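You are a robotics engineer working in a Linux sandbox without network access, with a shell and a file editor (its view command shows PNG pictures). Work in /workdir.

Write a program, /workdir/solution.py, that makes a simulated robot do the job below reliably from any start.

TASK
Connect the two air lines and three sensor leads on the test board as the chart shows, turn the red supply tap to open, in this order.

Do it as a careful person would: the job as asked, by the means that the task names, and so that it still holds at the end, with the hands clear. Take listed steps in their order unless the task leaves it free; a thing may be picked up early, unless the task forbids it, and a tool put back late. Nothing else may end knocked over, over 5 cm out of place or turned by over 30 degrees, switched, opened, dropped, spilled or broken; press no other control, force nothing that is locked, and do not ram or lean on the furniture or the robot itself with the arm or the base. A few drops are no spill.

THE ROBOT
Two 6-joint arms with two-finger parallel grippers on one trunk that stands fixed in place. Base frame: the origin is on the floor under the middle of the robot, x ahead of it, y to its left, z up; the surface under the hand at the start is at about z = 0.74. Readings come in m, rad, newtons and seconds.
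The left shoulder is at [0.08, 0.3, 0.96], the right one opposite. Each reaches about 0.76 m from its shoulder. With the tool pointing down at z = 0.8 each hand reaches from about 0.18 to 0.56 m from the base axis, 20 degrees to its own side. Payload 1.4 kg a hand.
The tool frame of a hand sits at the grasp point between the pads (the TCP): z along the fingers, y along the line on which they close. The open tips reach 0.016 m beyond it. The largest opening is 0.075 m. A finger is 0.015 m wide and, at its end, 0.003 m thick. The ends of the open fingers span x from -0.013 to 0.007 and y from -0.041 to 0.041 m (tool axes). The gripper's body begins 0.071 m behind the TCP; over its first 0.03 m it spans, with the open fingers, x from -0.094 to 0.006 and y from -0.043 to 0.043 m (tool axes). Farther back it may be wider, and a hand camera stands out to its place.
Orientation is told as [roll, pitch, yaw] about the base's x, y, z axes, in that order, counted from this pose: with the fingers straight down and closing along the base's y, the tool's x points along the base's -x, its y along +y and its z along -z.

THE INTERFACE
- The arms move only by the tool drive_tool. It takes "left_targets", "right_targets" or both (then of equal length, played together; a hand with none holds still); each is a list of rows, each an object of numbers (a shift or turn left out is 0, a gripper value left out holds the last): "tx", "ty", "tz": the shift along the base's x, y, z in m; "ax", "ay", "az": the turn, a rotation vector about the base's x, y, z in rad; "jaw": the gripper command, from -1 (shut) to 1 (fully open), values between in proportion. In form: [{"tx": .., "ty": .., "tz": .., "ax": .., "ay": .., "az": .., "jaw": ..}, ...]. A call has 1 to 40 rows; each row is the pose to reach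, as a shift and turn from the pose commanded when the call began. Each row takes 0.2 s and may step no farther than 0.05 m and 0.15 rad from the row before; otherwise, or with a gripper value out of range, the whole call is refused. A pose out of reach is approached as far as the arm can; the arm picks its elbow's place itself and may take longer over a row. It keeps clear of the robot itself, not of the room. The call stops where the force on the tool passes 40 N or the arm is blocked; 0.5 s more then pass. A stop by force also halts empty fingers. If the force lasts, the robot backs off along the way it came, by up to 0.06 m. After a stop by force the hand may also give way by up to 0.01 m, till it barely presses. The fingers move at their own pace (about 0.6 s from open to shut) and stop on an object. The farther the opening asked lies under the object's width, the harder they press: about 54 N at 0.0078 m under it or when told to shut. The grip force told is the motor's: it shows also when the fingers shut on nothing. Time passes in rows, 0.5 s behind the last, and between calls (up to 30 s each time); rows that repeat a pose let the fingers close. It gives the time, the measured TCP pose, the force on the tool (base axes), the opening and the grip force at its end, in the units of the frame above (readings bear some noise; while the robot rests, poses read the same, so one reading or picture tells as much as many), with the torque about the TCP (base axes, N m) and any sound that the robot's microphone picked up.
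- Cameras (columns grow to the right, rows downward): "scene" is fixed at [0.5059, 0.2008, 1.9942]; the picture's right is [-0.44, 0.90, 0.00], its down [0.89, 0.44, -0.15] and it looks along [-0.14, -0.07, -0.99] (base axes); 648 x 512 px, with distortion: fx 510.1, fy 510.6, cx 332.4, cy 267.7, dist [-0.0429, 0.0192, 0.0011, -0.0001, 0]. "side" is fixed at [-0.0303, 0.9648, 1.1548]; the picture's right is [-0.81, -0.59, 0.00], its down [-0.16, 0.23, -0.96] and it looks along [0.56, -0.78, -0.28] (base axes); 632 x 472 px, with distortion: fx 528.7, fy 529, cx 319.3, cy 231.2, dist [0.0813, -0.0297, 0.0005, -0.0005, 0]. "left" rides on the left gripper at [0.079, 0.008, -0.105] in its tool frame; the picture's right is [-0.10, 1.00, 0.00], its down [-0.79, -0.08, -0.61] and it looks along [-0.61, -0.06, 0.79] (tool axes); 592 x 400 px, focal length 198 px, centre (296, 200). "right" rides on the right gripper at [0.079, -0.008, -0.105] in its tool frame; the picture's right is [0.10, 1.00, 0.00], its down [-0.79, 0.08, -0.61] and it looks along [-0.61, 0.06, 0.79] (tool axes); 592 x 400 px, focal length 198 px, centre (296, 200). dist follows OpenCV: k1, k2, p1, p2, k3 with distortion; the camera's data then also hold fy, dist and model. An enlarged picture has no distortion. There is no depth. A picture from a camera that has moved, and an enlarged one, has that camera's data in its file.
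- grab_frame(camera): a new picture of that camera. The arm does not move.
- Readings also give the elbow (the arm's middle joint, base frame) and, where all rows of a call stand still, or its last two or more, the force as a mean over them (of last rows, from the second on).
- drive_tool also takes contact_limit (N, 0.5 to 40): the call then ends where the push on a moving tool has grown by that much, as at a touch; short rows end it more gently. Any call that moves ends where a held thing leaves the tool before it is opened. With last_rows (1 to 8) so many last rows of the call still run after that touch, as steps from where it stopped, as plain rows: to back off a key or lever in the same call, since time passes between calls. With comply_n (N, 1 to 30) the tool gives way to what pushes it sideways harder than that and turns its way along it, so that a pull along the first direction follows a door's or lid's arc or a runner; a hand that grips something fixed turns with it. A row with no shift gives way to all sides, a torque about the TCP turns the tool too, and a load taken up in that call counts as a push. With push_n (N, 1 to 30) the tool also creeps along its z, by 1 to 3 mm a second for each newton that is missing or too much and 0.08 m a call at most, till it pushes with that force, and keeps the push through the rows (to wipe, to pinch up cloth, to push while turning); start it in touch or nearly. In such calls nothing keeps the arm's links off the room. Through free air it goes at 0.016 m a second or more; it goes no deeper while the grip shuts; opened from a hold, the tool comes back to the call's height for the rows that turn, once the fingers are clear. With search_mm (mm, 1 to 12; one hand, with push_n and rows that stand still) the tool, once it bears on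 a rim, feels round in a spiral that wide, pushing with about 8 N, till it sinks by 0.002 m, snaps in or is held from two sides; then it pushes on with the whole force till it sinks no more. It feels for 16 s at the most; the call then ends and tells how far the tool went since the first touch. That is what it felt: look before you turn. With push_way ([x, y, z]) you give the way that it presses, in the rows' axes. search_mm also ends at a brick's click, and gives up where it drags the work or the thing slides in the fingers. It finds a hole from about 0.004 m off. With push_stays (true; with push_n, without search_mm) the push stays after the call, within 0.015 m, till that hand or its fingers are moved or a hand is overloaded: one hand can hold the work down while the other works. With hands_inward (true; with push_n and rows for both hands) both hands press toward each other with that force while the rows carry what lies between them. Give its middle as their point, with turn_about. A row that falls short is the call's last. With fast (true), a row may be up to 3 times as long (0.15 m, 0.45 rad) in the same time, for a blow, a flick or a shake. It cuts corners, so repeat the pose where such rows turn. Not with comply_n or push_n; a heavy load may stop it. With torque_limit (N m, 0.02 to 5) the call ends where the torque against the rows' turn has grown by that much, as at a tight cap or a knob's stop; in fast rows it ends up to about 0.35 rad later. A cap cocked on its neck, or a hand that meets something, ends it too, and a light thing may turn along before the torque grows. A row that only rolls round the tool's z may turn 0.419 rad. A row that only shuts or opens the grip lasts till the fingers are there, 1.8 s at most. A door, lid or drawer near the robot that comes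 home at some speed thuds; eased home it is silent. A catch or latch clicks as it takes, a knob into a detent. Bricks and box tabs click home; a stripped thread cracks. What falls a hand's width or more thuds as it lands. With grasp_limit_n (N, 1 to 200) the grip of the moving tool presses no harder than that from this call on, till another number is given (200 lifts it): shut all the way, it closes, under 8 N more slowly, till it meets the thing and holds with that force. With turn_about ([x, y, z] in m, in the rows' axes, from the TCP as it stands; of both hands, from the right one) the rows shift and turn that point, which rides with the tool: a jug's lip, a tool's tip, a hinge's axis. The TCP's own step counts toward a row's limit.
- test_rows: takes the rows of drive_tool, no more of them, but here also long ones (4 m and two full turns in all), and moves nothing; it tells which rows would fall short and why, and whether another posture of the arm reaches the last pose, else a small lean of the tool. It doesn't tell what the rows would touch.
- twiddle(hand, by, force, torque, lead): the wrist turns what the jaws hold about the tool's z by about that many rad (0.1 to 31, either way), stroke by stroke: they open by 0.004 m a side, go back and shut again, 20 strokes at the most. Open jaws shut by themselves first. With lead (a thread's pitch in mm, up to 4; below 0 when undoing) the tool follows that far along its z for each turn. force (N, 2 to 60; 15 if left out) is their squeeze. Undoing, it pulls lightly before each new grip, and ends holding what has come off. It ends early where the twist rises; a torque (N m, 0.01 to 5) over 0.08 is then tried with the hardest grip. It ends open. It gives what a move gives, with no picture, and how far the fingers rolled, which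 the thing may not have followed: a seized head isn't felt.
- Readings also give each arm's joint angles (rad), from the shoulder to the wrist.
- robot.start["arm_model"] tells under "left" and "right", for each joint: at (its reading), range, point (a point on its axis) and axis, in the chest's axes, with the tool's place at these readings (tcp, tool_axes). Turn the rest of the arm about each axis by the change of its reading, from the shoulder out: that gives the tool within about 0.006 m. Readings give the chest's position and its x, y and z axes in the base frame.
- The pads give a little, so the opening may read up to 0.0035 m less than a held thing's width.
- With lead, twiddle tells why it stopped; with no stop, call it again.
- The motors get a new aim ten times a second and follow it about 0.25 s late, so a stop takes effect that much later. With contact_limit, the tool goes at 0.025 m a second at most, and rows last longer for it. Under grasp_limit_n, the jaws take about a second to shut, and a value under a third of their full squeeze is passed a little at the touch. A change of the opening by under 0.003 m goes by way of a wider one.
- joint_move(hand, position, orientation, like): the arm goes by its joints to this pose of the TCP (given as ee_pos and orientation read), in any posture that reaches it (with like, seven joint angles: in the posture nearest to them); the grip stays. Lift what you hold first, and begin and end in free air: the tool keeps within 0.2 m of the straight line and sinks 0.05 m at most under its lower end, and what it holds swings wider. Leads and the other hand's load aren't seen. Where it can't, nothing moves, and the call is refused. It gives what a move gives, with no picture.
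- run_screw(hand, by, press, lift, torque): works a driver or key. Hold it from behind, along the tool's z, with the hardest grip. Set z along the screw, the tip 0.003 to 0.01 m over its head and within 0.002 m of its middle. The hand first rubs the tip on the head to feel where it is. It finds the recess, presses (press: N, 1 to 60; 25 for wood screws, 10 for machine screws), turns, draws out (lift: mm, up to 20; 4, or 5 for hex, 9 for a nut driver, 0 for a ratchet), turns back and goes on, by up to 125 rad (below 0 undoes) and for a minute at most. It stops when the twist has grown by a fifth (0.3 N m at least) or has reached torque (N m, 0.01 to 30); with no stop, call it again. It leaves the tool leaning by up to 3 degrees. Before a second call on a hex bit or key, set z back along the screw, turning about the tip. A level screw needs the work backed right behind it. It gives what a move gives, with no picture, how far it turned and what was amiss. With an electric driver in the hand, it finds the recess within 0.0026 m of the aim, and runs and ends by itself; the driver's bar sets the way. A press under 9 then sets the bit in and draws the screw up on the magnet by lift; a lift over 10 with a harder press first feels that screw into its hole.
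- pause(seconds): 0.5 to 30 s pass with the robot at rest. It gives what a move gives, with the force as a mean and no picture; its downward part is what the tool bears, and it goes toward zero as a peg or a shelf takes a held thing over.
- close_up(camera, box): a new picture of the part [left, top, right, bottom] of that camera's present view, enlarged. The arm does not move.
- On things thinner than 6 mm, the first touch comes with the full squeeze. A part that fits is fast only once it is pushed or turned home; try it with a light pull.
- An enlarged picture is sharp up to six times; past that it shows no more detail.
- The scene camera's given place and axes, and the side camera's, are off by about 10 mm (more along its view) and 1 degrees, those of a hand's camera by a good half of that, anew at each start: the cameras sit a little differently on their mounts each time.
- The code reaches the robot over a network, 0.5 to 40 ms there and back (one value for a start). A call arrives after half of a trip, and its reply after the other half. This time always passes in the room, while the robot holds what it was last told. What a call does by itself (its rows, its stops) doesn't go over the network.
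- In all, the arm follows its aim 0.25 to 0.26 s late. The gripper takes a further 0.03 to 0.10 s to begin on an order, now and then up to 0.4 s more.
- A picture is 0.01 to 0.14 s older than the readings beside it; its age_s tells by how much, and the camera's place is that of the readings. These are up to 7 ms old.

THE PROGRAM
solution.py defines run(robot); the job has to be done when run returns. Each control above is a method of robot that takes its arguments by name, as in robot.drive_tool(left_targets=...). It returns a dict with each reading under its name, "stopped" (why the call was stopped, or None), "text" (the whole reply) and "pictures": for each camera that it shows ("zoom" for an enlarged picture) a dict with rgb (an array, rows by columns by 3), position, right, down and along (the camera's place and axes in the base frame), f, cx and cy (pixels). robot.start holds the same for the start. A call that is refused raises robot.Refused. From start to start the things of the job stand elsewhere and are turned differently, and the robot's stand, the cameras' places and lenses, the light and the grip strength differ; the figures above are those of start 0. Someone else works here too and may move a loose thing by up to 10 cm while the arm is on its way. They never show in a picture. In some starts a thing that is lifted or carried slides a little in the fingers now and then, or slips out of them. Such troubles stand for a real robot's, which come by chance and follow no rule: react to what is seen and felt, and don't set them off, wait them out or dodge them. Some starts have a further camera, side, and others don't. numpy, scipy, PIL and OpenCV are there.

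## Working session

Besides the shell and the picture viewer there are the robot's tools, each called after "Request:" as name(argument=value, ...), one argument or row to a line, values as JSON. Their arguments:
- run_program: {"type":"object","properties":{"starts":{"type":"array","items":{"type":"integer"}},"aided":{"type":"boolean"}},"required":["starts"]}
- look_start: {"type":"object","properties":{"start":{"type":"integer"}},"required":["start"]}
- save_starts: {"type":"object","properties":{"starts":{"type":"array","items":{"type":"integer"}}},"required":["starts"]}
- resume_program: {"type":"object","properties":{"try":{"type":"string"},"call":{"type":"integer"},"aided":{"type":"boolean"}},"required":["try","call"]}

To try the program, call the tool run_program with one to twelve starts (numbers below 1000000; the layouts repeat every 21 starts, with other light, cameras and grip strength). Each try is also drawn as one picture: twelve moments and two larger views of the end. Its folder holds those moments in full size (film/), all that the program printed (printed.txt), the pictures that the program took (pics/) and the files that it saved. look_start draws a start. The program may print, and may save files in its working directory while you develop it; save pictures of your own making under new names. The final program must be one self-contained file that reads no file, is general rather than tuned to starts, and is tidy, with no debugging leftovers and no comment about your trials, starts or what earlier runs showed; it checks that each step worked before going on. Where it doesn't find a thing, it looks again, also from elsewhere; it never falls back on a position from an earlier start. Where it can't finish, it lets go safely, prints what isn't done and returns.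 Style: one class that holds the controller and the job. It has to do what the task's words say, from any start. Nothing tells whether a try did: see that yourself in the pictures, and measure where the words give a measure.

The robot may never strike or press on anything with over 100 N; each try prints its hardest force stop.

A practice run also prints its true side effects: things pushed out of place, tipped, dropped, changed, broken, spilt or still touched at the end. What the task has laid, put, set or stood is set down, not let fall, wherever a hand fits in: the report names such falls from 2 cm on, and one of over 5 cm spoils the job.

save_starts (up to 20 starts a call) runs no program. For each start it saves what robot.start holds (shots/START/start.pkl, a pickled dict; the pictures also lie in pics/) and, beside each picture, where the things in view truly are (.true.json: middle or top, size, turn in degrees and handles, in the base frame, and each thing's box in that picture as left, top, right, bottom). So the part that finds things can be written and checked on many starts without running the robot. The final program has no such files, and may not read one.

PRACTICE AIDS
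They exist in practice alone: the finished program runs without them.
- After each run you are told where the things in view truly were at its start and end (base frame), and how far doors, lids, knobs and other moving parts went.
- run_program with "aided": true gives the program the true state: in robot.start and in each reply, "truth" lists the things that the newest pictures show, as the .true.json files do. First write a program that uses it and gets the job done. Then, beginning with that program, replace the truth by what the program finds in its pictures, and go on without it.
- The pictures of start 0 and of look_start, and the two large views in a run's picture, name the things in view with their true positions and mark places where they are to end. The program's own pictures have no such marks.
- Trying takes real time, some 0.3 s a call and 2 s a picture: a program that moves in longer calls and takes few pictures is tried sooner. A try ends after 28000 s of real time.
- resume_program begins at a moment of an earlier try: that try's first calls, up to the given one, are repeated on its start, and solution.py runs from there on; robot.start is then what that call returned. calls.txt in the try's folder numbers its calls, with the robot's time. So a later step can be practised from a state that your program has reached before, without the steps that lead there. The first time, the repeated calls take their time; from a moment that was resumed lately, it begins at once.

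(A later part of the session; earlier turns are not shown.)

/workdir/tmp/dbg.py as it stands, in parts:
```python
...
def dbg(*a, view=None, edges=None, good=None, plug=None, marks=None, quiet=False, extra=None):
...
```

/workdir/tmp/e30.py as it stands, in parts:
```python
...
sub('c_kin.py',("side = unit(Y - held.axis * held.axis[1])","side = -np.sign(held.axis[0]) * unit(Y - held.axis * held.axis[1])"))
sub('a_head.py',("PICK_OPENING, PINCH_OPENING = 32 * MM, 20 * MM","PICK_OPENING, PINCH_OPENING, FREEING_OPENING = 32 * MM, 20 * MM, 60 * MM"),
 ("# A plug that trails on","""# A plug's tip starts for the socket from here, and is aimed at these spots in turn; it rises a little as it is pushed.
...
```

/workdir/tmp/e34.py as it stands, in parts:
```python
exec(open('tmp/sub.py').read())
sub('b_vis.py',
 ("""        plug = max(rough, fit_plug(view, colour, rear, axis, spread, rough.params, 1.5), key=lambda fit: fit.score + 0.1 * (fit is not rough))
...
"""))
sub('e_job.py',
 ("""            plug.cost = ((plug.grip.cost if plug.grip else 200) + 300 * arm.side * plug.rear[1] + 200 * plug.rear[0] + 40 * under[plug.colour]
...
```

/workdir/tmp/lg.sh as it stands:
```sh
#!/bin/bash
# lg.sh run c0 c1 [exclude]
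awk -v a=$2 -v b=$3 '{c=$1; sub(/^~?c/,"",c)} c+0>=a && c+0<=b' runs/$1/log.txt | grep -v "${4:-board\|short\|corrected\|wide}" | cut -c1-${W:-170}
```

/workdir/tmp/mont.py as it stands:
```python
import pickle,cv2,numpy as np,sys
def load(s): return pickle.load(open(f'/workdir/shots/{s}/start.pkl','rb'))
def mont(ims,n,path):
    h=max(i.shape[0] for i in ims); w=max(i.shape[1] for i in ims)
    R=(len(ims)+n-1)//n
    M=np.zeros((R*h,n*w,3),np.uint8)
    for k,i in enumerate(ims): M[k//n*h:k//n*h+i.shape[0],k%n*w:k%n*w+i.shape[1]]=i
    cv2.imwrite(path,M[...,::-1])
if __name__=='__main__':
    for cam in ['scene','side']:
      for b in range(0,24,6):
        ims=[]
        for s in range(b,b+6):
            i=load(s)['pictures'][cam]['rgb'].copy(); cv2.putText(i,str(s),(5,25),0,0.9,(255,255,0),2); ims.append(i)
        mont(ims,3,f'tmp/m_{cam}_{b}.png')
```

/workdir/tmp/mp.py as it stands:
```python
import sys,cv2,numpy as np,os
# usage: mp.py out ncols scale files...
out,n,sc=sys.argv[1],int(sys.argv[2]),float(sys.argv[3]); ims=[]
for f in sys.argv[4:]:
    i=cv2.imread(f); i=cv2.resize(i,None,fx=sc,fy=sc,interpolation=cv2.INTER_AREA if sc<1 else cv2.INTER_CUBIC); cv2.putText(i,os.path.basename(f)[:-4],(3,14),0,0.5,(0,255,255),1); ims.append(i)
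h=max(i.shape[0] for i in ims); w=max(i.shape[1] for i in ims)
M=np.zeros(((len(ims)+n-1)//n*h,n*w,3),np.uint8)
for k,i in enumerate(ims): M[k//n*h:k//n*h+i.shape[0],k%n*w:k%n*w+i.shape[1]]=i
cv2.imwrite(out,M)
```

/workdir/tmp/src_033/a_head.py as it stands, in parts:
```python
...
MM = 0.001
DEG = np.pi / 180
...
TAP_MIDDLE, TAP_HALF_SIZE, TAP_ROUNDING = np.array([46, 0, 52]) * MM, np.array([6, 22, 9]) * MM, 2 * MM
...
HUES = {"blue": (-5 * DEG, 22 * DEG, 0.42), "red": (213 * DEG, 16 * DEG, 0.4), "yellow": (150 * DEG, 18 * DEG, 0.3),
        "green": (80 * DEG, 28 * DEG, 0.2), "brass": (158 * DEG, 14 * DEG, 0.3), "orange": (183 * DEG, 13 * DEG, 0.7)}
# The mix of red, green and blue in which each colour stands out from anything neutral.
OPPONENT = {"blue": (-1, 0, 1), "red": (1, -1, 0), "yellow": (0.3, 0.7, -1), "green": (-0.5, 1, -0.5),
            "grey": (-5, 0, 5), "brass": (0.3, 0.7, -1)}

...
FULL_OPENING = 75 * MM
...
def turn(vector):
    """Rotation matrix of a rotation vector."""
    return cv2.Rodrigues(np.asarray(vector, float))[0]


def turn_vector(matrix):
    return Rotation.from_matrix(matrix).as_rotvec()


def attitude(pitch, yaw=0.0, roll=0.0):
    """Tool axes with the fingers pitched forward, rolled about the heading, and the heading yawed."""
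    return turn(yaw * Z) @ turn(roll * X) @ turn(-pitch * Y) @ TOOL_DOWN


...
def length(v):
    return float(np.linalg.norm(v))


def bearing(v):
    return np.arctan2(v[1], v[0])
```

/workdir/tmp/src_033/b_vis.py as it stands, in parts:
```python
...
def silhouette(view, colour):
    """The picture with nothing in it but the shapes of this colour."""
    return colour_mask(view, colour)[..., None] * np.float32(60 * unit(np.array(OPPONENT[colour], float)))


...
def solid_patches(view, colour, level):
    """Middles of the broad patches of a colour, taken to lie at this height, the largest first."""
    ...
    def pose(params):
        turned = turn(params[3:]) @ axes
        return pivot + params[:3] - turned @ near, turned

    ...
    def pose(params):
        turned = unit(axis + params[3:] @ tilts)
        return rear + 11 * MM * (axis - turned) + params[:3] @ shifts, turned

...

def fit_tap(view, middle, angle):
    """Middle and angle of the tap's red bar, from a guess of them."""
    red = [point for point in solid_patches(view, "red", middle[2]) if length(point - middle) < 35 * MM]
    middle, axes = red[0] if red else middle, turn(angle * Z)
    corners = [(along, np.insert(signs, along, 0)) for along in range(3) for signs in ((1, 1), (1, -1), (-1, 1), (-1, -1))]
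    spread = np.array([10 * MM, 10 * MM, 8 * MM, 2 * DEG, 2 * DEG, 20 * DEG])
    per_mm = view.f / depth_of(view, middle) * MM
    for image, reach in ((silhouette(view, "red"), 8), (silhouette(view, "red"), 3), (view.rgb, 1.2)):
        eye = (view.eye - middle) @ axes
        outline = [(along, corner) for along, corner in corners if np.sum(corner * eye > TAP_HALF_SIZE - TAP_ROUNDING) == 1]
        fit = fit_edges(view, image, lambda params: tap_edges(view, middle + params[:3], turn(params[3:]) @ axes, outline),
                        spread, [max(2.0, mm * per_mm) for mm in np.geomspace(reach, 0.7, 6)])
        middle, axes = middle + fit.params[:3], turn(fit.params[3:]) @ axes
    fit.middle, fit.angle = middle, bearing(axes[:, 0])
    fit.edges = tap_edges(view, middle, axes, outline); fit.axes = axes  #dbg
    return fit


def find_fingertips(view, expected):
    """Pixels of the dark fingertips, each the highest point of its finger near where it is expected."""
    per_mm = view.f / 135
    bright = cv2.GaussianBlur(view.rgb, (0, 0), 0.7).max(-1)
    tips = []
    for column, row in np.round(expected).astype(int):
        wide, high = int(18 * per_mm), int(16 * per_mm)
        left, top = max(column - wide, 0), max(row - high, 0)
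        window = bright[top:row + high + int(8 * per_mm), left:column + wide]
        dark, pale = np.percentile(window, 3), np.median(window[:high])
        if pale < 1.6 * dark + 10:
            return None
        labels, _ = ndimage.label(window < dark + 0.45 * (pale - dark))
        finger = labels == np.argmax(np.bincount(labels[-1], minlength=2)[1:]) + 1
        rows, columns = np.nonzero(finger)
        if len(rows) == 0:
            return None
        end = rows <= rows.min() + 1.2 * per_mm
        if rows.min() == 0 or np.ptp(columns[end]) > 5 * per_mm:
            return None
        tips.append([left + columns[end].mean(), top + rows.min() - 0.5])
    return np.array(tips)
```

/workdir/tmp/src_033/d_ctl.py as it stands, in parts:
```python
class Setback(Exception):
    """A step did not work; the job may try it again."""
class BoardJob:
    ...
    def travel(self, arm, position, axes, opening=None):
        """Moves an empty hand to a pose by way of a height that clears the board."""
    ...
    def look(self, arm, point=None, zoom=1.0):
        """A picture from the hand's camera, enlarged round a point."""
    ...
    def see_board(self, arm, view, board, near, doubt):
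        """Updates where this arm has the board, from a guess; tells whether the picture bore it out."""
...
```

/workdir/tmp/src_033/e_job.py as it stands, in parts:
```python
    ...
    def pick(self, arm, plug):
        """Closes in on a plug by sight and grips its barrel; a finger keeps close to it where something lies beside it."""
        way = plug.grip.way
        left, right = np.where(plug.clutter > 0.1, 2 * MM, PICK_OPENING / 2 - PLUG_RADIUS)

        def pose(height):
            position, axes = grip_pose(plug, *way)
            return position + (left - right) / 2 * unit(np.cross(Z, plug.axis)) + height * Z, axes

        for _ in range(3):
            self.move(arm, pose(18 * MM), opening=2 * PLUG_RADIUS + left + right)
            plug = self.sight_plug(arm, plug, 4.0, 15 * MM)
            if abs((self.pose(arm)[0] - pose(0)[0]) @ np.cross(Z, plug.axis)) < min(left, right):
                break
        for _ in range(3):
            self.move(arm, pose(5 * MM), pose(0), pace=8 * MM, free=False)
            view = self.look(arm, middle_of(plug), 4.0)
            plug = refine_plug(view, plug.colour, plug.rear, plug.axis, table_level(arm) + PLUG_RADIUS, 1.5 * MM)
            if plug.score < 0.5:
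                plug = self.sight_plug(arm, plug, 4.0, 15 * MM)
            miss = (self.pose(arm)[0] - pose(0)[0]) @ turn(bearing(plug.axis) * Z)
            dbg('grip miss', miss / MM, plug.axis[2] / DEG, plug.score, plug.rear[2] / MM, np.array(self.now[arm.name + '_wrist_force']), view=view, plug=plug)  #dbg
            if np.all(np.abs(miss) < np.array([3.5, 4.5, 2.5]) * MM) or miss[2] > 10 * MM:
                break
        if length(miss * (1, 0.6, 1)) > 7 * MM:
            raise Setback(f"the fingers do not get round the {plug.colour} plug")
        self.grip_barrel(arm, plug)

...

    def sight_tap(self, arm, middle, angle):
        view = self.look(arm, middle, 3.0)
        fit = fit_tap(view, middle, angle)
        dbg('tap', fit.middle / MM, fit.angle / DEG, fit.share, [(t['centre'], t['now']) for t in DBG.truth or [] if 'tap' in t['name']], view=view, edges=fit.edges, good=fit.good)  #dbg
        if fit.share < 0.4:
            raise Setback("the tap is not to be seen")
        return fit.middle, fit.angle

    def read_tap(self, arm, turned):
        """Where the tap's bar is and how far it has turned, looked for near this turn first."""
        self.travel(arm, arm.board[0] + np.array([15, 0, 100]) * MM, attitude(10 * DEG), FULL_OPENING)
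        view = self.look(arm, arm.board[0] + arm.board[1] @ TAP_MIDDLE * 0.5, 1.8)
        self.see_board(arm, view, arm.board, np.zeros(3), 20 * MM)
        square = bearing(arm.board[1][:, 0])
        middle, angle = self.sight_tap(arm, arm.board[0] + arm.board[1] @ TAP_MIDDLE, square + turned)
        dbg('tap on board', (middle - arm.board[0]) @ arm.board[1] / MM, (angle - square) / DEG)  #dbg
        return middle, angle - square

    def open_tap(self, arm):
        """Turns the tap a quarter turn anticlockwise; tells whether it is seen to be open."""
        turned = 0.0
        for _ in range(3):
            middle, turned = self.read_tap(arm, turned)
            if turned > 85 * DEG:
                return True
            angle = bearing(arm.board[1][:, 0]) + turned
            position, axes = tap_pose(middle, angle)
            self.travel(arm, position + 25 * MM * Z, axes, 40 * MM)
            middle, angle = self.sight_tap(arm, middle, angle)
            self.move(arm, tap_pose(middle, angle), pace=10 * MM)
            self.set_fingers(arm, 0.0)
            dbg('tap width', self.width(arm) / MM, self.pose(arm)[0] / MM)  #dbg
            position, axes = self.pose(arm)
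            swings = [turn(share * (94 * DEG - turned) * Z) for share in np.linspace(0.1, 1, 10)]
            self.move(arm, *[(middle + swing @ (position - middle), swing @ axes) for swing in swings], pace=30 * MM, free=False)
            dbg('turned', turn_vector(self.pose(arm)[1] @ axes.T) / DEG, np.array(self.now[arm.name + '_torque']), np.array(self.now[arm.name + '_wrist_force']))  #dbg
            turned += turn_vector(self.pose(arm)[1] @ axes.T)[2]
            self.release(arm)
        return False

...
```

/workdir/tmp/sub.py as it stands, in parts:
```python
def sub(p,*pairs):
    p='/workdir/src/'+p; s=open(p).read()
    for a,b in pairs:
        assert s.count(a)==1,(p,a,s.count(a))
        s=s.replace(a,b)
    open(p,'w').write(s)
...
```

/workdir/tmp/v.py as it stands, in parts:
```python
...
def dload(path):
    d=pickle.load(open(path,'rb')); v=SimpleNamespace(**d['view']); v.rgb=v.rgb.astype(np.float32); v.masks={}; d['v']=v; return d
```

```bash
cd /workdir && python3 tmp/mp.py tmp/a.png 2 1.0 runs/033_start55/d178_tap.jpg runs/033_start55/d181_tap.jpg runs/033_start55/d180*.jpg runs/033_start55/d183_tap.jpg; grep -h ' tap \[' runs/03[23]_start*/log.txt | sed 's/.*> tap//' | awk '{printf "%s/%s  ", $4, $5} END{print ""}'
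```

```text
-0.426/0.824  -0.358/0.941  89.8/0.765  0.23/0.941  -0.162/0.676  89.9/0.794  0.518/0.882  0.169/0.853  90.3/0.824  1.69/0.824  0.371/0.794  90.2/0.824  0.0755/0.971  -0.0884/0.794  89.3/0.765  -0.317/0.882  -0.401/0.706  89.9/0.882  0.938/0.882  0.436/0.765  90.5/0.735  0.937/0.765  -0.0446/0.735  90.1/0.853  0.0185/0.882  -0.301/0.765  89.1/0.706  0.0569/0.794  -0.232/0.647  90.1/0.735  0.737/0.853  0.4/0.441  89.9/0.588  0.624/0.971  0.141/0.765  90.7/0.5  -0.255/0.824  -0.26/0.794  89.6/0.765  0.479/0.941  0.361/0.853  90.7/0.824  0.931/0.941  0.523/0.971  90.5/0.853  0.717/0.765  0.254/0.853  90.2/0.235  7.67/0.0588  6.02/0.0882  0.561/0.912  -0.165/0.647  89.5/0.824  -1.71/0.882  -1.19/0.941  89/0.824  1.08/0.853  0.202/0.765  90.5/0.765  
```

View /workdir/tmp/a.png

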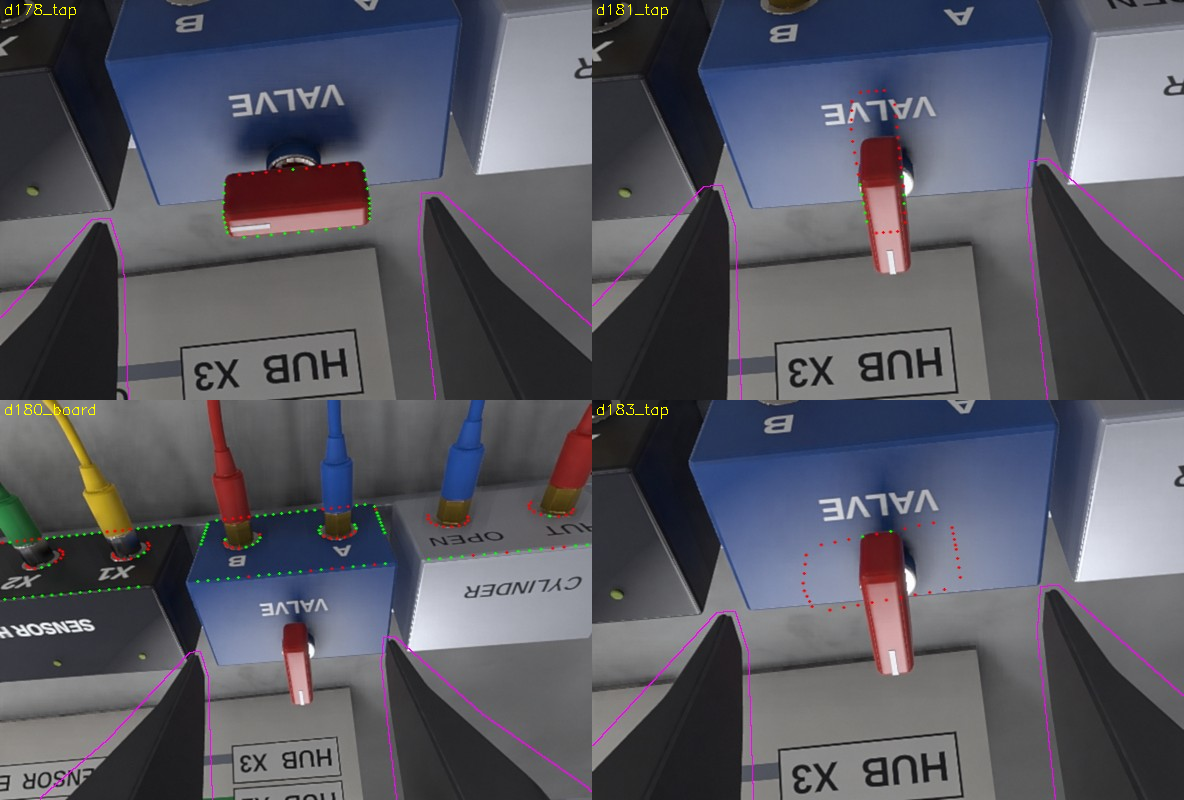

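```bash
cd /workdir && cat tmp/v.py; cat tmp/t_tap.py | head -30; ls runs/0[23]*/*_tap.jpg | wc -l
```

```text
import pickle,sys,glob
for f in ['a_head','b_vis']: exec(compile(open(f'/workdir/src/{f}.py').read(),f,'exec'))
sys.path.insert(0,'/workdir/tmp')
from mont import mont
np.set_printoptions(precision=2,suppress=True,linewidth=200)
def rpose(r,h): return np.array(r[h+'_ee_pos']), Rotation.from_euler('xyz',r[h+'_orientation']).as_matrix()@TOOL_DOWN
def eview(e):
    h=e['k']['camera']; v=make_view(list(e['r']['pictures'].values())[0]); hide_hand(v,*rpose(e['last'],h),e['last'][h+'_width']); return v
def draw(v,edges,good=None,im=None,sc=1):
    if im is None:
        im=np.clip(v.rgb,0,255).astype('u1'); im[(v.hidden>0)&(cv2.erode(v.hidden,np.ones((3,3),'u1'))==0)]=(255,0,255); im=cv2.resize(im,None,fx=sc,fy=sc,interpolation=cv2.INTER_CUBIC)
    if edges is not None:
      for k,p in enumerate(project(v,edges[0])):
        if np.abs(p).max()<3000: cv2.circle(im,tuple(np.round(((p+.5)*sc-.5)*8).astype(int)),7,(0,255,0) if good is None or good[k] else (255,0,0),-1,cv2.LINE_AA,3)
    return im
def dload(path):
    d=pickle.load(open(path,'rb')); v=SimpleNamespace(**d['view']); v.rgb=v.rgb.astype(np.float32); v.masks={}; d['v']=v; return d
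exec(open('tmp/v.py').read())
V=[(dload(f)['v'],np.array(mid)*MM) for f,mid in (('runs/014_start17/d184.pkl',(502,157,830)),('runs/014_start17/d185.pkl',(496,160,831)),('runs/014_start4/d234.pkl',(499,214,829)),('runs/014_start1/d246.pkl',(498,163,829)))]
best=[]
for hx in (6,6.5,7):
  for hy in (22,23,24):
    for hz in (9,10):
      for r in (2,3):
        TAP_HALF_SIZE=np.array([hx,hy,hz])*MM; TAP_ROUNDING=r*MM
        O=[fit_tap(v,m,0) for v,m in V]; best.append((-np.mean([o.share for o in O]),np.mean([np.abs(o.left[o.good]).mean() for o in O]),hx,hy,hz,r,O))
best.sort(key=lambda b:b[:2])
for b in best[:6]: print(np.round(b[:6],2),[(round(float(o.share),2),*np.round(o.middle*1000).astype(int).tolist(),*np.round(turn_vector(o.axes)/DEG).astype(int).tolist()) for o in b[6]])
ims=[draw(v,o.edges,o.good) for (v,m),o in zip(V,best[0][6])]
cv2.imwrite('tmp/m.png',np.vstack([np.hstack(ims[:2]),np.hstack(ims[2:])])[...,::-1])
135
```

```bash
cd /workdir && cat > tmp/e35.py <<'EOF'
exec(open('tmp/sub.py').read())
sub('a_head.py',
 ('''"green": (80 * DEG, 28 * DEG, 0.2), "brass": (158 * DEG, 14 * DEG, 0.3), "orange": (183 * DEG, 13 * DEG, 0.7)}''',
  '''"green": (80 * DEG, 28 * DEG, 0.2), "brass": (158 * DEG, 14 * DEG, 0.3), "orange": (183 * DEG, 13 * DEG, 0.7),
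        "glossy red": (215 * DEG, 25 * DEG, 0.14)}'''),
 ('''"grey": (-5, 0, 5), "brass": (0.3, 0.7, -1)}''', '''"grey": (-5, 0, 5), "brass": (0.3, 0.7, -1), "glossy red": (1, -1, 0)}'''))
sub('b_vis.py',
 ('''def fit_tap(view, middle, angle):
    """Middle and angle of the tap's red bar, from a guess of them."""
    red = [point for point in solid_patches(view, "red", middle[2]) if length(point - middle) < 35 * MM]
    middle, axes = red[0] if red else middle, turn(angle * Z)
''','''def fit_tap(view, middle, angle):
    """Middle and angle of the tap's red bar, from a guess of them."""
    axes, shape = turn(angle * Z), silhouette(view, "glossy red")
'''),
 ('''((silhouette(view, "red"), 8), (silhouette(view, "red"), 3), (view.rgb, 1.2))''', '''((shape, 8), (shape, 3), (view.rgb, 1.2))'''),
 ('''def find_fingertips(''', '''def find_tap(view, middle, angles):
    """The best fit of the tap's bar near this place or at a red patch beside it, starting from each of these angles."""
    patches = [point for point in solid_patches(view, "glossy red", middle[2]) if length(point - middle) < 35 * MM]
    return max((fit_tap(view, start, angle) for start in patches[:1] + [middle] for angle in angles), key=lambda fit: fit.share)


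def find_fingertips('''))
sub('e_job.py',
 ('''    def sight_tap(self, arm, middle, angle):
        view = self.look(arm, middle, 3.0)
        fit = fit_tap(view, middle, angle)
''','''    def sight_tap(self, arm, middle, angles):
        view = self.look(arm, middle, 3.0)
        fit = find_tap(view, middle, angles)
'''),
 ('''    def read_tap(self, arm, turned):
        """Where the tap's bar is and how far it has turned, looked for near this turn first."""
        self.travel(arm, arm.board[0] + np.array([15, 0, 100]) * MM, attitude(10 * DEG), FULL_OPENING)
        view = self.look(arm, arm.board[0] + arm.board[1] @ TAP_MIDDLE * 0.5, 1.8)
        self.see_board(arm, view, arm.board, np.zeros(3), 20 * MM)
        square = bearing(arm.board[1][:, 0])
        middle, angle = self.sight_tap(arm, arm.board[0] + arm.board[1] @ TAP_MIDDLE, square + turned)
        dbg('tap on board', (middle - arm.board[0]) @ arm.board[1] / MM, (angle - square) / DEG)  #dbg
        return middle, angle - square
''','''    def read_tap(self, arm):
        """Where the tap's bar is and how far it has turned, seen from one place or another."""
        for place in np.array([[15, 0, 100], [0, 30, 115], [-10, -25, 95]]) * MM:
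            self.travel(arm, arm.board[0] + place, attitude(10 * DEG), FULL_OPENING)
            view = self.look(arm, arm.board[0] + arm.board[1] @ TAP_MIDDLE * 0.5, 1.8)
            self.see_board(arm, view, arm.board, np.zeros(3), 20 * MM)
            square = bearing(arm.board[1][:, 0])
            with suppress(Setback):
                middle, angle = self.sight_tap(arm, arm.board[0] + arm.board[1] @ TAP_MIDDLE, square + np.arange(4) * 30 * DEG)
                dbg('tap on board', (middle - arm.board[0]) @ arm.board[1] / MM, (angle - square) / DEG)  #dbg
                return middle, angle - square
        raise Setback("the tap is not to be seen")
'''),
 ('''        turned = 0.0
        for _ in range(3):
            middle, turned = self.read_tap(arm, turned)
''','''        for _ in range(3):
            middle, turned = self.read_tap(arm)
'''),
 ('''self.sight_tap(arm, middle, angle)
            self.move''','''self.sight_tap(arm, middle, [angle])
            self.move'''),
 ('''            turned += turn_vector(self.pose(arm)[1] @ axes.T)[2]
''',''))
EOF
python3 tmp/e35.py; cat > tmp/t_tap2.py <<'EOF'
exec(open('tmp/v.py').read())
import time
rng=np.random.default_rng(0); out=[]
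for f in sorted(glob.glob('runs/0[23]*/*_tap.jpg')):
    try: d=dload(f.replace('_tap.jpg','.pkl'))
    except Exception: continue
    tag=d['tag']
    if not tag[4]: continue
    true=tag[4][0][1]; mid=tag[1]*MM
    if tag[3]<0.4: mid=np.array([553,267,834])*MM
    t=time.process_time()
    o=find_tap(d['v'],mid+rng.normal(0,4*MM,3),np.arange(4)*30*DEG)
    out.append((o.share,tag[3],o.angle/DEG-true,tag[2]-true,length(o.middle-mid)/MM,time.process_time()-t))
    if o.share<0.55 or abs(out[-1][2])>3 or tag[3]<0.55: print(f,np.round(out[-1],2))
out=np.array(out); print(len(out)); print(np.percentile(out,[0,5,50,95,100],axis=0))
EOF
python3 tmp/t_tap2.py
```

```text
runs/023_start0/d251_tap.jpg [ 0.74  0.47 -0.63  0.17  8.99  1.36]
runs/023_start2/d246_tap.jpg [ 0.    0.15  0.   -7.26  4.51  0.67]
runs/026_start14/d257_tap.jpg [ 0.    0.26  0.   -5.54  6.99  0.67]
runs/026_start14/d261_tap.jpg [ 0.    0.35  0.   -5.4   6.15  0.64]
runs/026_start14/d265_tap.jpg [ 0.    0.32  0.   -3.89  5.16  0.66]
runs/026_start3/d220_tap.jpg [0.68 0.47 0.43 0.27 5.38 1.36]
runs/026_start5/d204_tap.jpg [ 0.47  0.24  1.63 -0.68 10.41  1.34]
runs/028_start6/d570_tap.jpg [0.85 0.41 0.3  0.14 6.28 1.35]
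runs/028_start8/d353_tap.jpg [0.82 0.53 0.72 0.9  4.01 1.39]
runs/028_start9/d328_tap.jpg [0.53 0.53 0.52 0.77 7.46 1.38]
runs/032_start6/d258_tap.jpg [ 0.47  0.88  0.5   0.94 16.15  1.35]
runs/033_start45/d193_tap.jpg [0.85 0.44 0.4  0.4  8.62 1.36]
runs/033_start47/d251_tap.jpg [ 0.71  0.5  -0.21  0.71  9.2   1.35]
runs/033_start55/d181_tap.jpg [0.59 0.24 0.16 0.24 6.72 1.36]
runs/033_start55/d183_tap.jpg [  0.56   0.06   0.02 -82.33   5.76   1.34]
runs/033_start55/d185_tap.jpg [  0.53   0.09   0.03 -83.98   6.81   1.34]
135
[[  0.     0.06  -1.65 -83.98   0.01   0.64]
 [  0.53   0.34  -0.78  -1.35   0.04   1.27]
 [  0.85   0.79   0.08   0.11   0.71   1.34]
 [  0.95   0.95   0.89   0.93   7.22   1.37]
 [  0.97   1.     1.63   1.69  16.15   1.39]]
```

```bash
cd /workdir && W=150 tmp/lg.sh 033_start47 104 266 | grep -v "^~" | cut -c1-140; echo; W=150 tmp/lg.sh 033_start59 300 369 | cut -c1-140; echo;  W=150 tmp/lg.sh 033_start45 35 50
```

```text
c104 t162<41> sight [547 496 746] -17.2 0.605 1 clutter [0.50 0.06]
c104 t162 ===== blue A [547 496 746] -17.2 [0.50 0.06]  hoist 
c108 t166<43> grip miss [0.01 -0.28 0.38] 1.83 0.855 747 [-0.9 -1.7 1.7]
c109 t168 hoist [450 575 746] 0.069
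c111 t182 carried ((569 512 935 203) (564 492 1353 20))
c111 t182 aloft (((569 512 935 203) (564 492 1353 20)) ((486 401 782 0) (486 239 782 0)))
c112 t188 carried ((444 594 836 205) (462 576 1254 27))
c114 t205 carried ((386 484 748 248) (448 287 800 5))
c117 t207<45> held [10.5 0.1 11.2] 25.1 was [8.3 0.0 9.4] 27.1 0.292 0.273 13.5
c120 t209 tip [-2.4 -2.4 -1.0] [-0.49 -0.20]
c123 t212 tip [-0.9 -0.7 -1.6] [-0.34 -0.21]
c126 t214 tip [-1.26 -1.14 -0.22] [-0.18 -0.02]
c129 t218 tip [-1.0 -0.0 -2.0] [-0.52 -0.26]
c131 t221 TEXT (stopped in row 4 (left hand): the arm was blocked)
c132 t221 pressed 20 [-0.30 0.01 -1.37] [-0.20 0.30 -1.30] ((427 440 748 40) (472 291 786 4))
c133 t223 TEXT (stopped in row 7 (left hand): the arm was blocked)
c134 t223 pressed 27 [-0.41 0.19 -0.87] [0.30 0.00 -1.10] ((427 440 748 40) (472 291 787 4))
c138 t227<53> held [10.7 0.0 11.9] 23.6 was [10.3 0.1 11.5] 25.1 0.367 0.318 13.5
c141 t229 tip [-0.60 0.89 1.03] [-0.02 -0.08]
c144 t232 tip [-0.46 -1.42 -0.56] [-0.18 -0.33]
c147 t235 tip [-0.41 -0.73 -1.09] [-0.09 0.03]
c150 t238 tip [-0.6 1.7 0.1] [0.36 -0.04]
c152 t239<59> held [10.5 -0.0 12.1] 21.6 was [10.7 0.0 11.9] 23.6 0.381 0.273 13.5
c155 t241 tip [-0.84 -1.10 1.14] [0.04 -0.06]
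c158 t244 tip [-0.8 1.3 -1.7] [0.04 -0.19]
c161 t247 tip [-0.81 1.05 -0.42] [0.25 -0.52]
c163 t250 TEXT (stopped in row 4 (left hand): the arm was blocked)
c164 t250 pressed 20 [-0.86 1.08 -0.32] [-0.40 -0.20 -1.00] ((427 440 748 40) (471 292 787 5))
c165 t252 TEXT (stopped in row 7 (left hand): the arm was blocked)
c166 t252 pressed 27 [-0.84 1.35 0.10] [-0.2 -1.6 -0.4] ((427 440 748 40) (471 292 787 5))
c170 t256<66> held [8.1 -0.3 11.6] 19.5 was [10.1 -0.1 12.7] 21.6 0.316 0.5 13.5
c173 t258 tip [1.15 0.59 -0.39] [0.12 0.46]
c176 t261 tip [0.9 -0.0 -2.4] [0.29 0.62]
c178 t264 TEXT (stopped in row 4 (left hand): the arm was blocked)
c179 t264 pressed 20 [1.0 0.0 -2.7] [-0.60 0.50 0.70] ((427 440 748 40) (471 291 782 5))
c180 t266 TEXT (stopped in row 7 (left hand): the arm was blocked)
c181 t266 pressed 27 [1.0 0.2 -2.6] [0.50 0.00 -0.30] ((427 440 748 40) (471 291 782 5))
c185 t271<72> held [8.8 -0.2 11.1] 18.6 was [8.6 -0.2 10.8] 19.5 0.457 0.474 13.5
c188 t272 tip [-0.1 0.9 -1.6] [0.09 -0.08]
c190 t276 TEXT (stopped in row 4 (left hand): the arm was blocked)
c191 t276 pressed 20 [0.04 0.95 -1.48] [-0.60 -0.40 -0.30] ((427 439 748 41) (471 292 783 5))
c192 t278 TEXT (stopped in row 7 (left hand): the arm was blocked)
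c193 t278 pressed 27 [0.16 1.11 -1.07] [-0.50 0.80 -0.40] ((427 439 748 41) (471 292 783 5))
c197 t283<77> held [9.0 -0.1 11.2] 17.7 was [8.9 -0.1 11.0] 18.6 0.52 0.474 13.5
c200 t284 tip [-0.3 -2.2 -1.5] [-0.17 -0.07]
c203 t287 tip [-0.3 -2.3 -2.0] [-0.12 -0.16]
c206 t290 tip [-0.4 -2.3 -2.2] [-0.09 -0.40]
c209 t293 tip [-0.6 -1.7 -2.2] [-0.55 -0.38]
c211 t295<83> held [9.2 -0.1 11.4] 16.8 was [9.0 -0.1 11.2] 17.7 0.582 0.474 13.5
c214 t297 tip [-0.4 1.8 0.2] [-0.07 -0.30]
c217 t300 tip [-0.49 0.73 -1.46] [0.24 -0.38]
c220 t303 tip [-0.5 -2.0 -1.0] [0.13 -0.00]
c222 t306 TEXT (stopped in row 4 (left hand): the arm was blocked)
c223 t306 pressed 20 [-0.5 -2.1 -1.0] [0.20 0.10 -0.80] ((427 439 748 41) (471 289 783 4))
c224 t308 TEXT (stopped in row 7 (left hand): the arm was blocked)
c225 t308 pressed 27 [-0.4 -1.8 -0.7] [-1.50 -0.50 -0.10] ((427 439 748 41) (471 289 783 5))
c229 t313<90> held [9.0 -0.1 11.9] 16 was [9.0 -0.2 11.7] 16.8 0.593 0.45 13.5
c232 t314 tip [-0.9 -1.3 -4.2] [-0.28 -0.27]
c235 t317 tip [-0.9 0.2 -4.6] [-0.07 -0.17]
c238 t320 tip [-1.4 0.8 -4.6] [0.09 -0.33]
c241 t323 tip [-0.6 0.8 -2.5] [0.17 -0.46]
c243 t325<96> held [9.1 -0.1 12.1] 15.2 was [9.0 -0.1 11.9] 16 0.631 0.476 13.5
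c246 t326 tip [-0.5 0.3 -2.5] [-0.05 -0.35]
c248 t330 TEXT (stopped in row 4 (left hand): the arm was blocked)
c249 t330 pressed 20 [-0.4 0.1 -2.6] [-0.70 0.10 -0.30] ((427 439 748 41) (470 291 782 4))
c250 t332 TEXT (stopped in row 7 (left hand): the arm was blocked)
c251 t332 pressed 27 [-0.5 0.2 -2.4] [0.40 0.70 -0.40] ((427 439 748 41) (470 291 782 4))
c255 t337<101> held [8.9 -0.2 12.5] 14.7 was [8.9 -0.2 12.4] 15.2 0.631 0.476 13.5
c258 t338 tip [-1.02 0.42 0.69] [-0.05 -0.09]
c260 t341 TEXT (stopped in row 4 (left hand): the arm was blocked)
c261 t341 pressed 20 [0.0 0.5 1.7] [-0.90 -0.50 -0.40] ((427 439 748 41) (470 292 786 4))
c262 t343 TEXT (stopped in row 7 (left hand): the arm was blocked)
c263 t343 pressed 27 [-0.0 0.8 2.0] [0.60 0.30 -0.20] ((427 439 748 41) (470 292 787 4))
c265 t347 SETBACK the blue plug did not latch in A
c265 t347 rest [403 336 747] 0
c265 t347 lane 0 2 0.5
c266 t353 carried ((420 423 748 28) (424 331 775 3))

c300 t499<120> sight [326 -359 751] -58.5 -0.989 1 clutter [0.13 0.00]
c300 t499 ===== yellow X1 [326 -359 751] -58.5 [0.13 0.00]  drag 
~c302 t501<121> sight [326 -360 753] -57.9 -6.23 0.913 clutter [0.15 0.00]
~c304 t503<122> sight [325 -359 752] -58.6 -0.792 1 clutter [0.13 0.00]
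c306 t506<123> grip miss [-2.3 -2.2 -2.2] -0.749 1 751 [1.0 -0.9 2.6]
~c307 t508 hold 13.6
c307 t508 lane 8 1 0.115
c310 t530 carried ((433 -146 781 0) (399 74 792 -3))
c313 t533<125> held [5.4 0.0 9.2] 25.3 was [4.9 0.0 8.5] 27.9 0.379 0.706 13.6
c316 t535 tip [-1.8 -1.6 -1.3] [0.03 -0.31]
c319 t538 tip [-1.5 0.3 -1.2] [0.15 -0.75]
c322 t540 pressed 20 [-1.07 0.22 -0.40] [-25.3 -5.5 1.2] ((433 -146 781 0) (423 76 783 -5))
c323 t542 TEXT (stopped in row 4 (right hand): the arm was blocked)
c324 t542 pressed 27 [-1.11 0.20 0.29] [-0.90 -0.30 0.00] ((433 -146 781 0) (423 76 784 -4))
~c326 t546 pulled 9 [4.6 5.3 8.8]  ((433 -146 781 0) (421 67 774 -5))
c328 t547<131> held [5.0 -0.0 10.2] 24.3 was [4.9 0.1 10.0] 25.3 0.357 0.625 13.6
c331 t549 tip [-1.3 -3.7 -0.1] [-0.33 0.08]
c334 t552 tip [-1.1 -2.5 1.8] [-0.40 -0.16]
c337 t555 tip [-0.0 0.1 2.7] [-0.33 -0.41]
c340 t558 tip [1.0 0.2 2.7] [-0.14 0.30]
c342 t559<137> held [5.1 -0.1 10.3] 23.4 was [5.0 -0.0 10.2] 24.3 0.321 0.625 13.6
c345 t561 tip [1.0 0.3 3.3] [-0.30 0.77]
c348 t564 tip [1.0 0.3 3.3] [-0.21 0.22]
c351 t568 tip [1.0 0.3 3.2] [-0.41 0.16]
c354 t571 tip [1.0 0.3 3.2] [-0.48 0.29]
c357 t574 pressed 20 [4.9 0.3 3.1] [-24.0 -5.5 -1.8] ((433 -146 781 -1) (429 76 786 -6))
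c358 t576 TEXT (stopped in row 4 (right hand): the arm was blocked)
c359 t576 pressed 27 [6.5 0.3 2.9] [-1.00 -0.70 -0.10] ((433 -146 781 -1) (430 76 786 -6))
c360 t578 TEXT (stopped in row 7 (right hand): the arm was blocked)
c361 t578 pressed 27 [7.5 0.4 2.8] [-0.7 -0.2 1.6] ((433 -146 781 -1) (431 76 786 -6))
c362 t581 TEXT (stopped in row 7 (right hand): the arm was blocked)
c363 t581 pressed 27 [8.4 0.4 2.6] [-1.8 -0.1 0.0] ((433 -146 781 -1) (432 76 786 -6))
~c365 t584 pulled 16.2 [3.8 -3.2 1.2]  ((433 -146 781 -1) (432 77 785 -5))
c366 t586 pulled 30.2 [6.3 -3.2 2.4]  ((433 -146 781 -1) (432 77 784 -6))
c367 t589 pulled 44.2 [8.1 -4.3 3.4]  ((433 -146 781 -1) (431 77 784 -6))
c368 t592 pulled 56.2 [53.3 1.9 5.9]  ((433 -146 781 -1) (382 71 780 -6))
c368 t592 SETBACK the yellow plug does not go home in this grip
c368 t592 rest [387 45 751] 0
c368 t592 lane 0 1 0.5
c369 t595 carried ((433 -146 781 -1) (407 43 766 -6))

c35 t42<14> sight [398 523 750] -1.11 -1.17 0.989 clutter [0.00 0.41]
c35 t42 ===== red B [398 523 750] -1.11 [0.00 0.41]  hoist 
~c37 t44<15> sight [399 522 749] -1.4 0.16 0.918 clutter [0.00 0.38]
c39 t47<16> grip miss [0.2 -2.8 0.9] 1.81 0.861 748 [-0.1 -1.6 2.8]
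~c40 t48 hold 13.8
c40 t48 hoist [402 476 747] 0.153
c42 t62 carried ((395 542 938 184) (413 527 1353 7))
c42 t62 aloft (((545 498 748 -2) (544 447 748 -1)) ((395 542 938 184) (413 527 1353 7)))
c43 t67 carried ((374 485 851 177) (410 473 1262 5))
c45 t83 carried ((348 358 748 49) (394 187 801 -2))
c48 t85<18> held [9.3 0.3 10.8] 25.6 was [8.6 0.0 10.3] 26.3 0.0681 0.05 13.8
c48 t85 SETBACK the red plug sits badly in the fingers
c48 t85 rest [383 199 746] 0
c48 t85 lane 0 2 0.5
c49 t89 carried ((349 354 748 48) (398 191 778 -2))
```

```bash
cd /workdir && python3 tmp/mp.py tmp/a.png 3 0.8 runs/033_start47/d045_held.jpg runs/033_start47/d101_held.jpg runs/033_start43/d145_held.jpg runs/033_start43/d173_held.jpg runs/033_start45/d018_held.jpg runs/033_start43/d059_held.jpg runs/023_start2/d246_tap.jpg runs/026_start14/d257_tap.jpg runs/033_start59/d125_held.jpg
```

```text
(no output)
```

View /workdir/tmp/a.png

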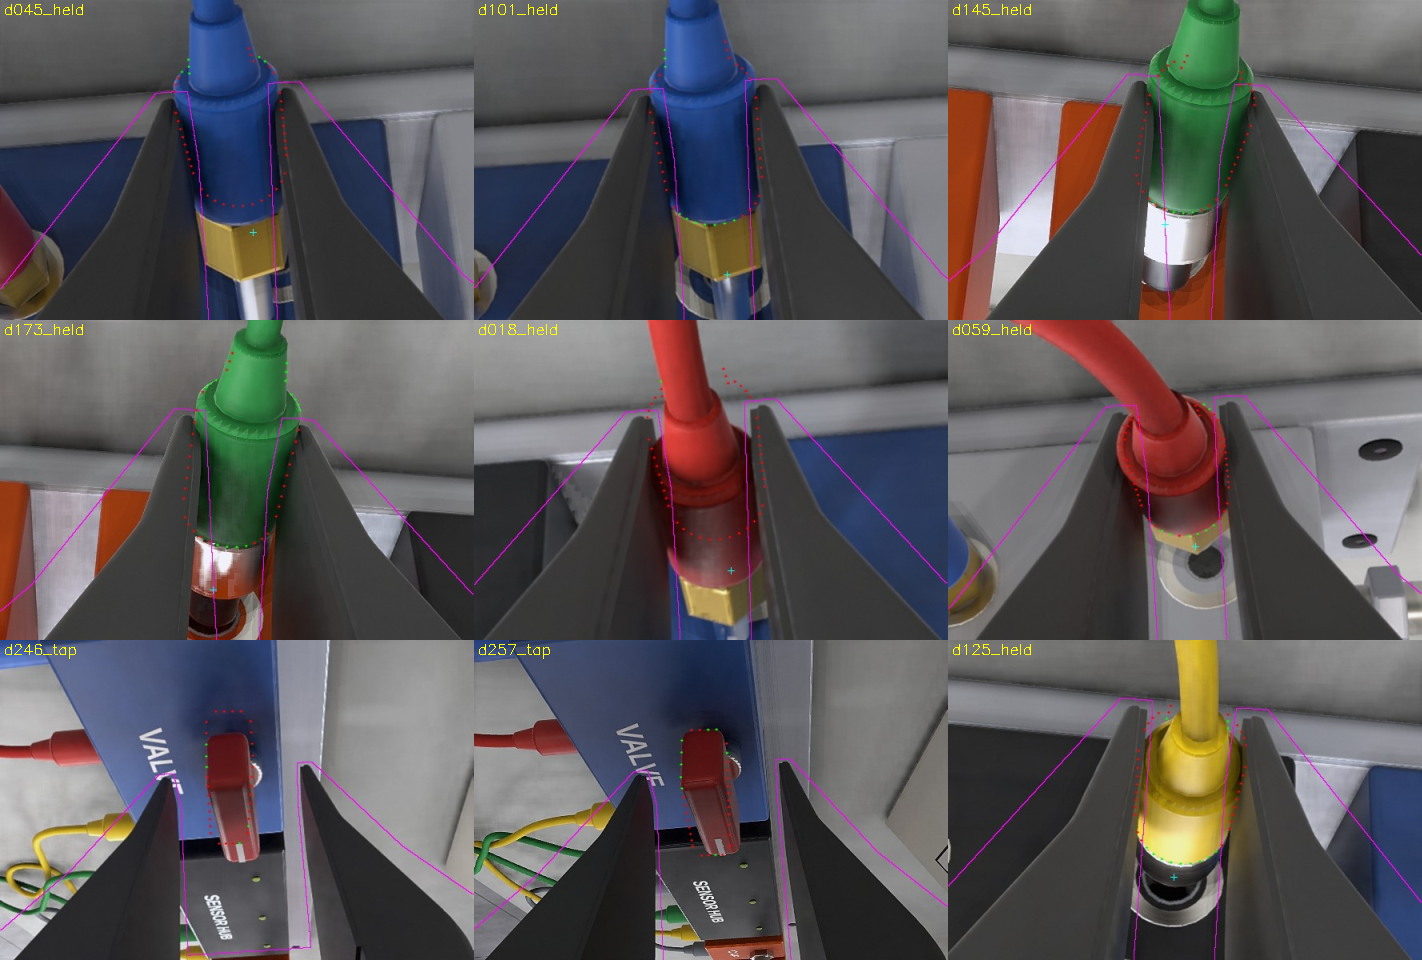

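```bash
cd /workdir && cat tmp/tiperr.py; python3 - <<'EOF'
exec(open('/workdir/tmp/v.py').read())
d=dload('/workdir/runs/033_start47/d045.pkl'); print([t for t in d['truth'] if 'blue air plug' in t['name']]); print(d['tag'])
d=dload('/workdir/runs/033_start47/d046.pkl'); print(d['tag'][0], d['extra'])
EOF
ls runs/03[23]*/*_held.jpg runs/028*/*_held.jpg | wc -l
```

```text
import sys,re,numpy as np
sys.path.insert(0,'tmp'); from raw import raw
SOCK={"SHUT":135.9,"OPEN":84.0,"A":26.0,"B":-26.0,"X1":-89.3,"X2":-140.6,"X3":-192.0,"CAP":-256.2,"JAW":-312.5,"END":-368.8}
COL=dict(A='blue',OPEN='blue',B='red',SHUT='red',X1='yellow',JAW='yellow',X2='green',CAP='green',X3='grey',END='grey')
for d in sys.argv[1:]:
    R=raw(d); tap=None
    for c in R:
        for t in R[c][2].get('truth') or []:
            if 'tap' in t['name']: tap=np.array(t['centre'])*1000
        if tap is not None: break
    out=[]; cur=None
    for l in open(d+'/log.txt'):
        w=l.lstrip('~').split()
        if len(w)<4: continue
        if w[2]=='=====':
            cur=dict(name=w[4],c=w[0],e=[],held=None,n=0); out.append(cur)
        elif w[2]=='held' and cur and not cur['held']: cur['held']=w[1][w[1].index('<'):]+' '+' '.join(w[3:7]+w[8:15])
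        elif w[2]=='pressed' and w[3]=='12': cur['n']+=1
        elif w[2]=='tip' and cur['name'] in SOCK:
            est=np.array(re.search(r'\[(.*?)\]',l).group(1).split(),float); c=int(w[0][1:]); n=cur['name']
            P=[t for t in R[c][2].get('truth') or [] if t['name'].startswith(COL[n]) and 'plug' in t['name']]
            if not P: continue
            s=tap+[-45,SOCK[n],-52]; air=COL[n] in('blue','red')
            t=min(P,key=lambda t:np.linalg.norm(np.array(t['centre'])*1000-s)); a=np.radians(t['yaw']+90)
            half=27.5 if air else 25
            tip=np.array(t['centre'])*1000+half*np.array([np.cos(a),np.sin(a),0])-s
            cur['e'].append(np.r_[est-tip,np.degrees(a)])
    for o in out:
        if o['e']:
            e=np.median(o['e'],0); print(d[-11:],o['c'],o['name'],'err %.1f %.1f %.1f yaw %.1f'%tuple(e),'n',len(o['e']),'press',o['n'],o['held'],'  <<<<'*int(abs(e[0])>4))
[{'name': 'blue air plug', 'centre': [0.427, 0.44, 0.748], 'size': [0.015, 0.015, 0.06], 'yaw': -49.0, 'tilt': 90, 'foot_top_z': [0.74, 0.755]}, {'name': 'blue air plug', 'centre': [0.46, 0.287, 0.786], 'size': [0.015, 0.015, 0.06], 'yaw': -85.0, 'tilt': 115, 'foot_top_z': [0.766, 0.807]}]
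('held', array([10.48,  0.1 , 11.21]), np.float64(25.136128438313502), 'was', array([8.28, 0.  , 9.44]), np.float64(27.12705003186753), np.float64(0.29222552004185587), np.float64(0.2727272727272727), 13.5)
board ((array([0.5 , 0.27, 0.78]), array([[ 1.  , -0.02,  0.01],
       [ 0.02,  1.  ,  0.  ],
       [-0.01, -0.  ,  1.  ]])), array([0.  , 0.03, 0.  ]), 0.008, {'B', 'SHUT'}, array([0.5 , 0.27, 0.78]), array([[ 1.  , -0.02,  0.01],
       [ 0.02,  1.  , -0.  ],
       [-0.01,  0.  ,  1.  ]]))
580
```

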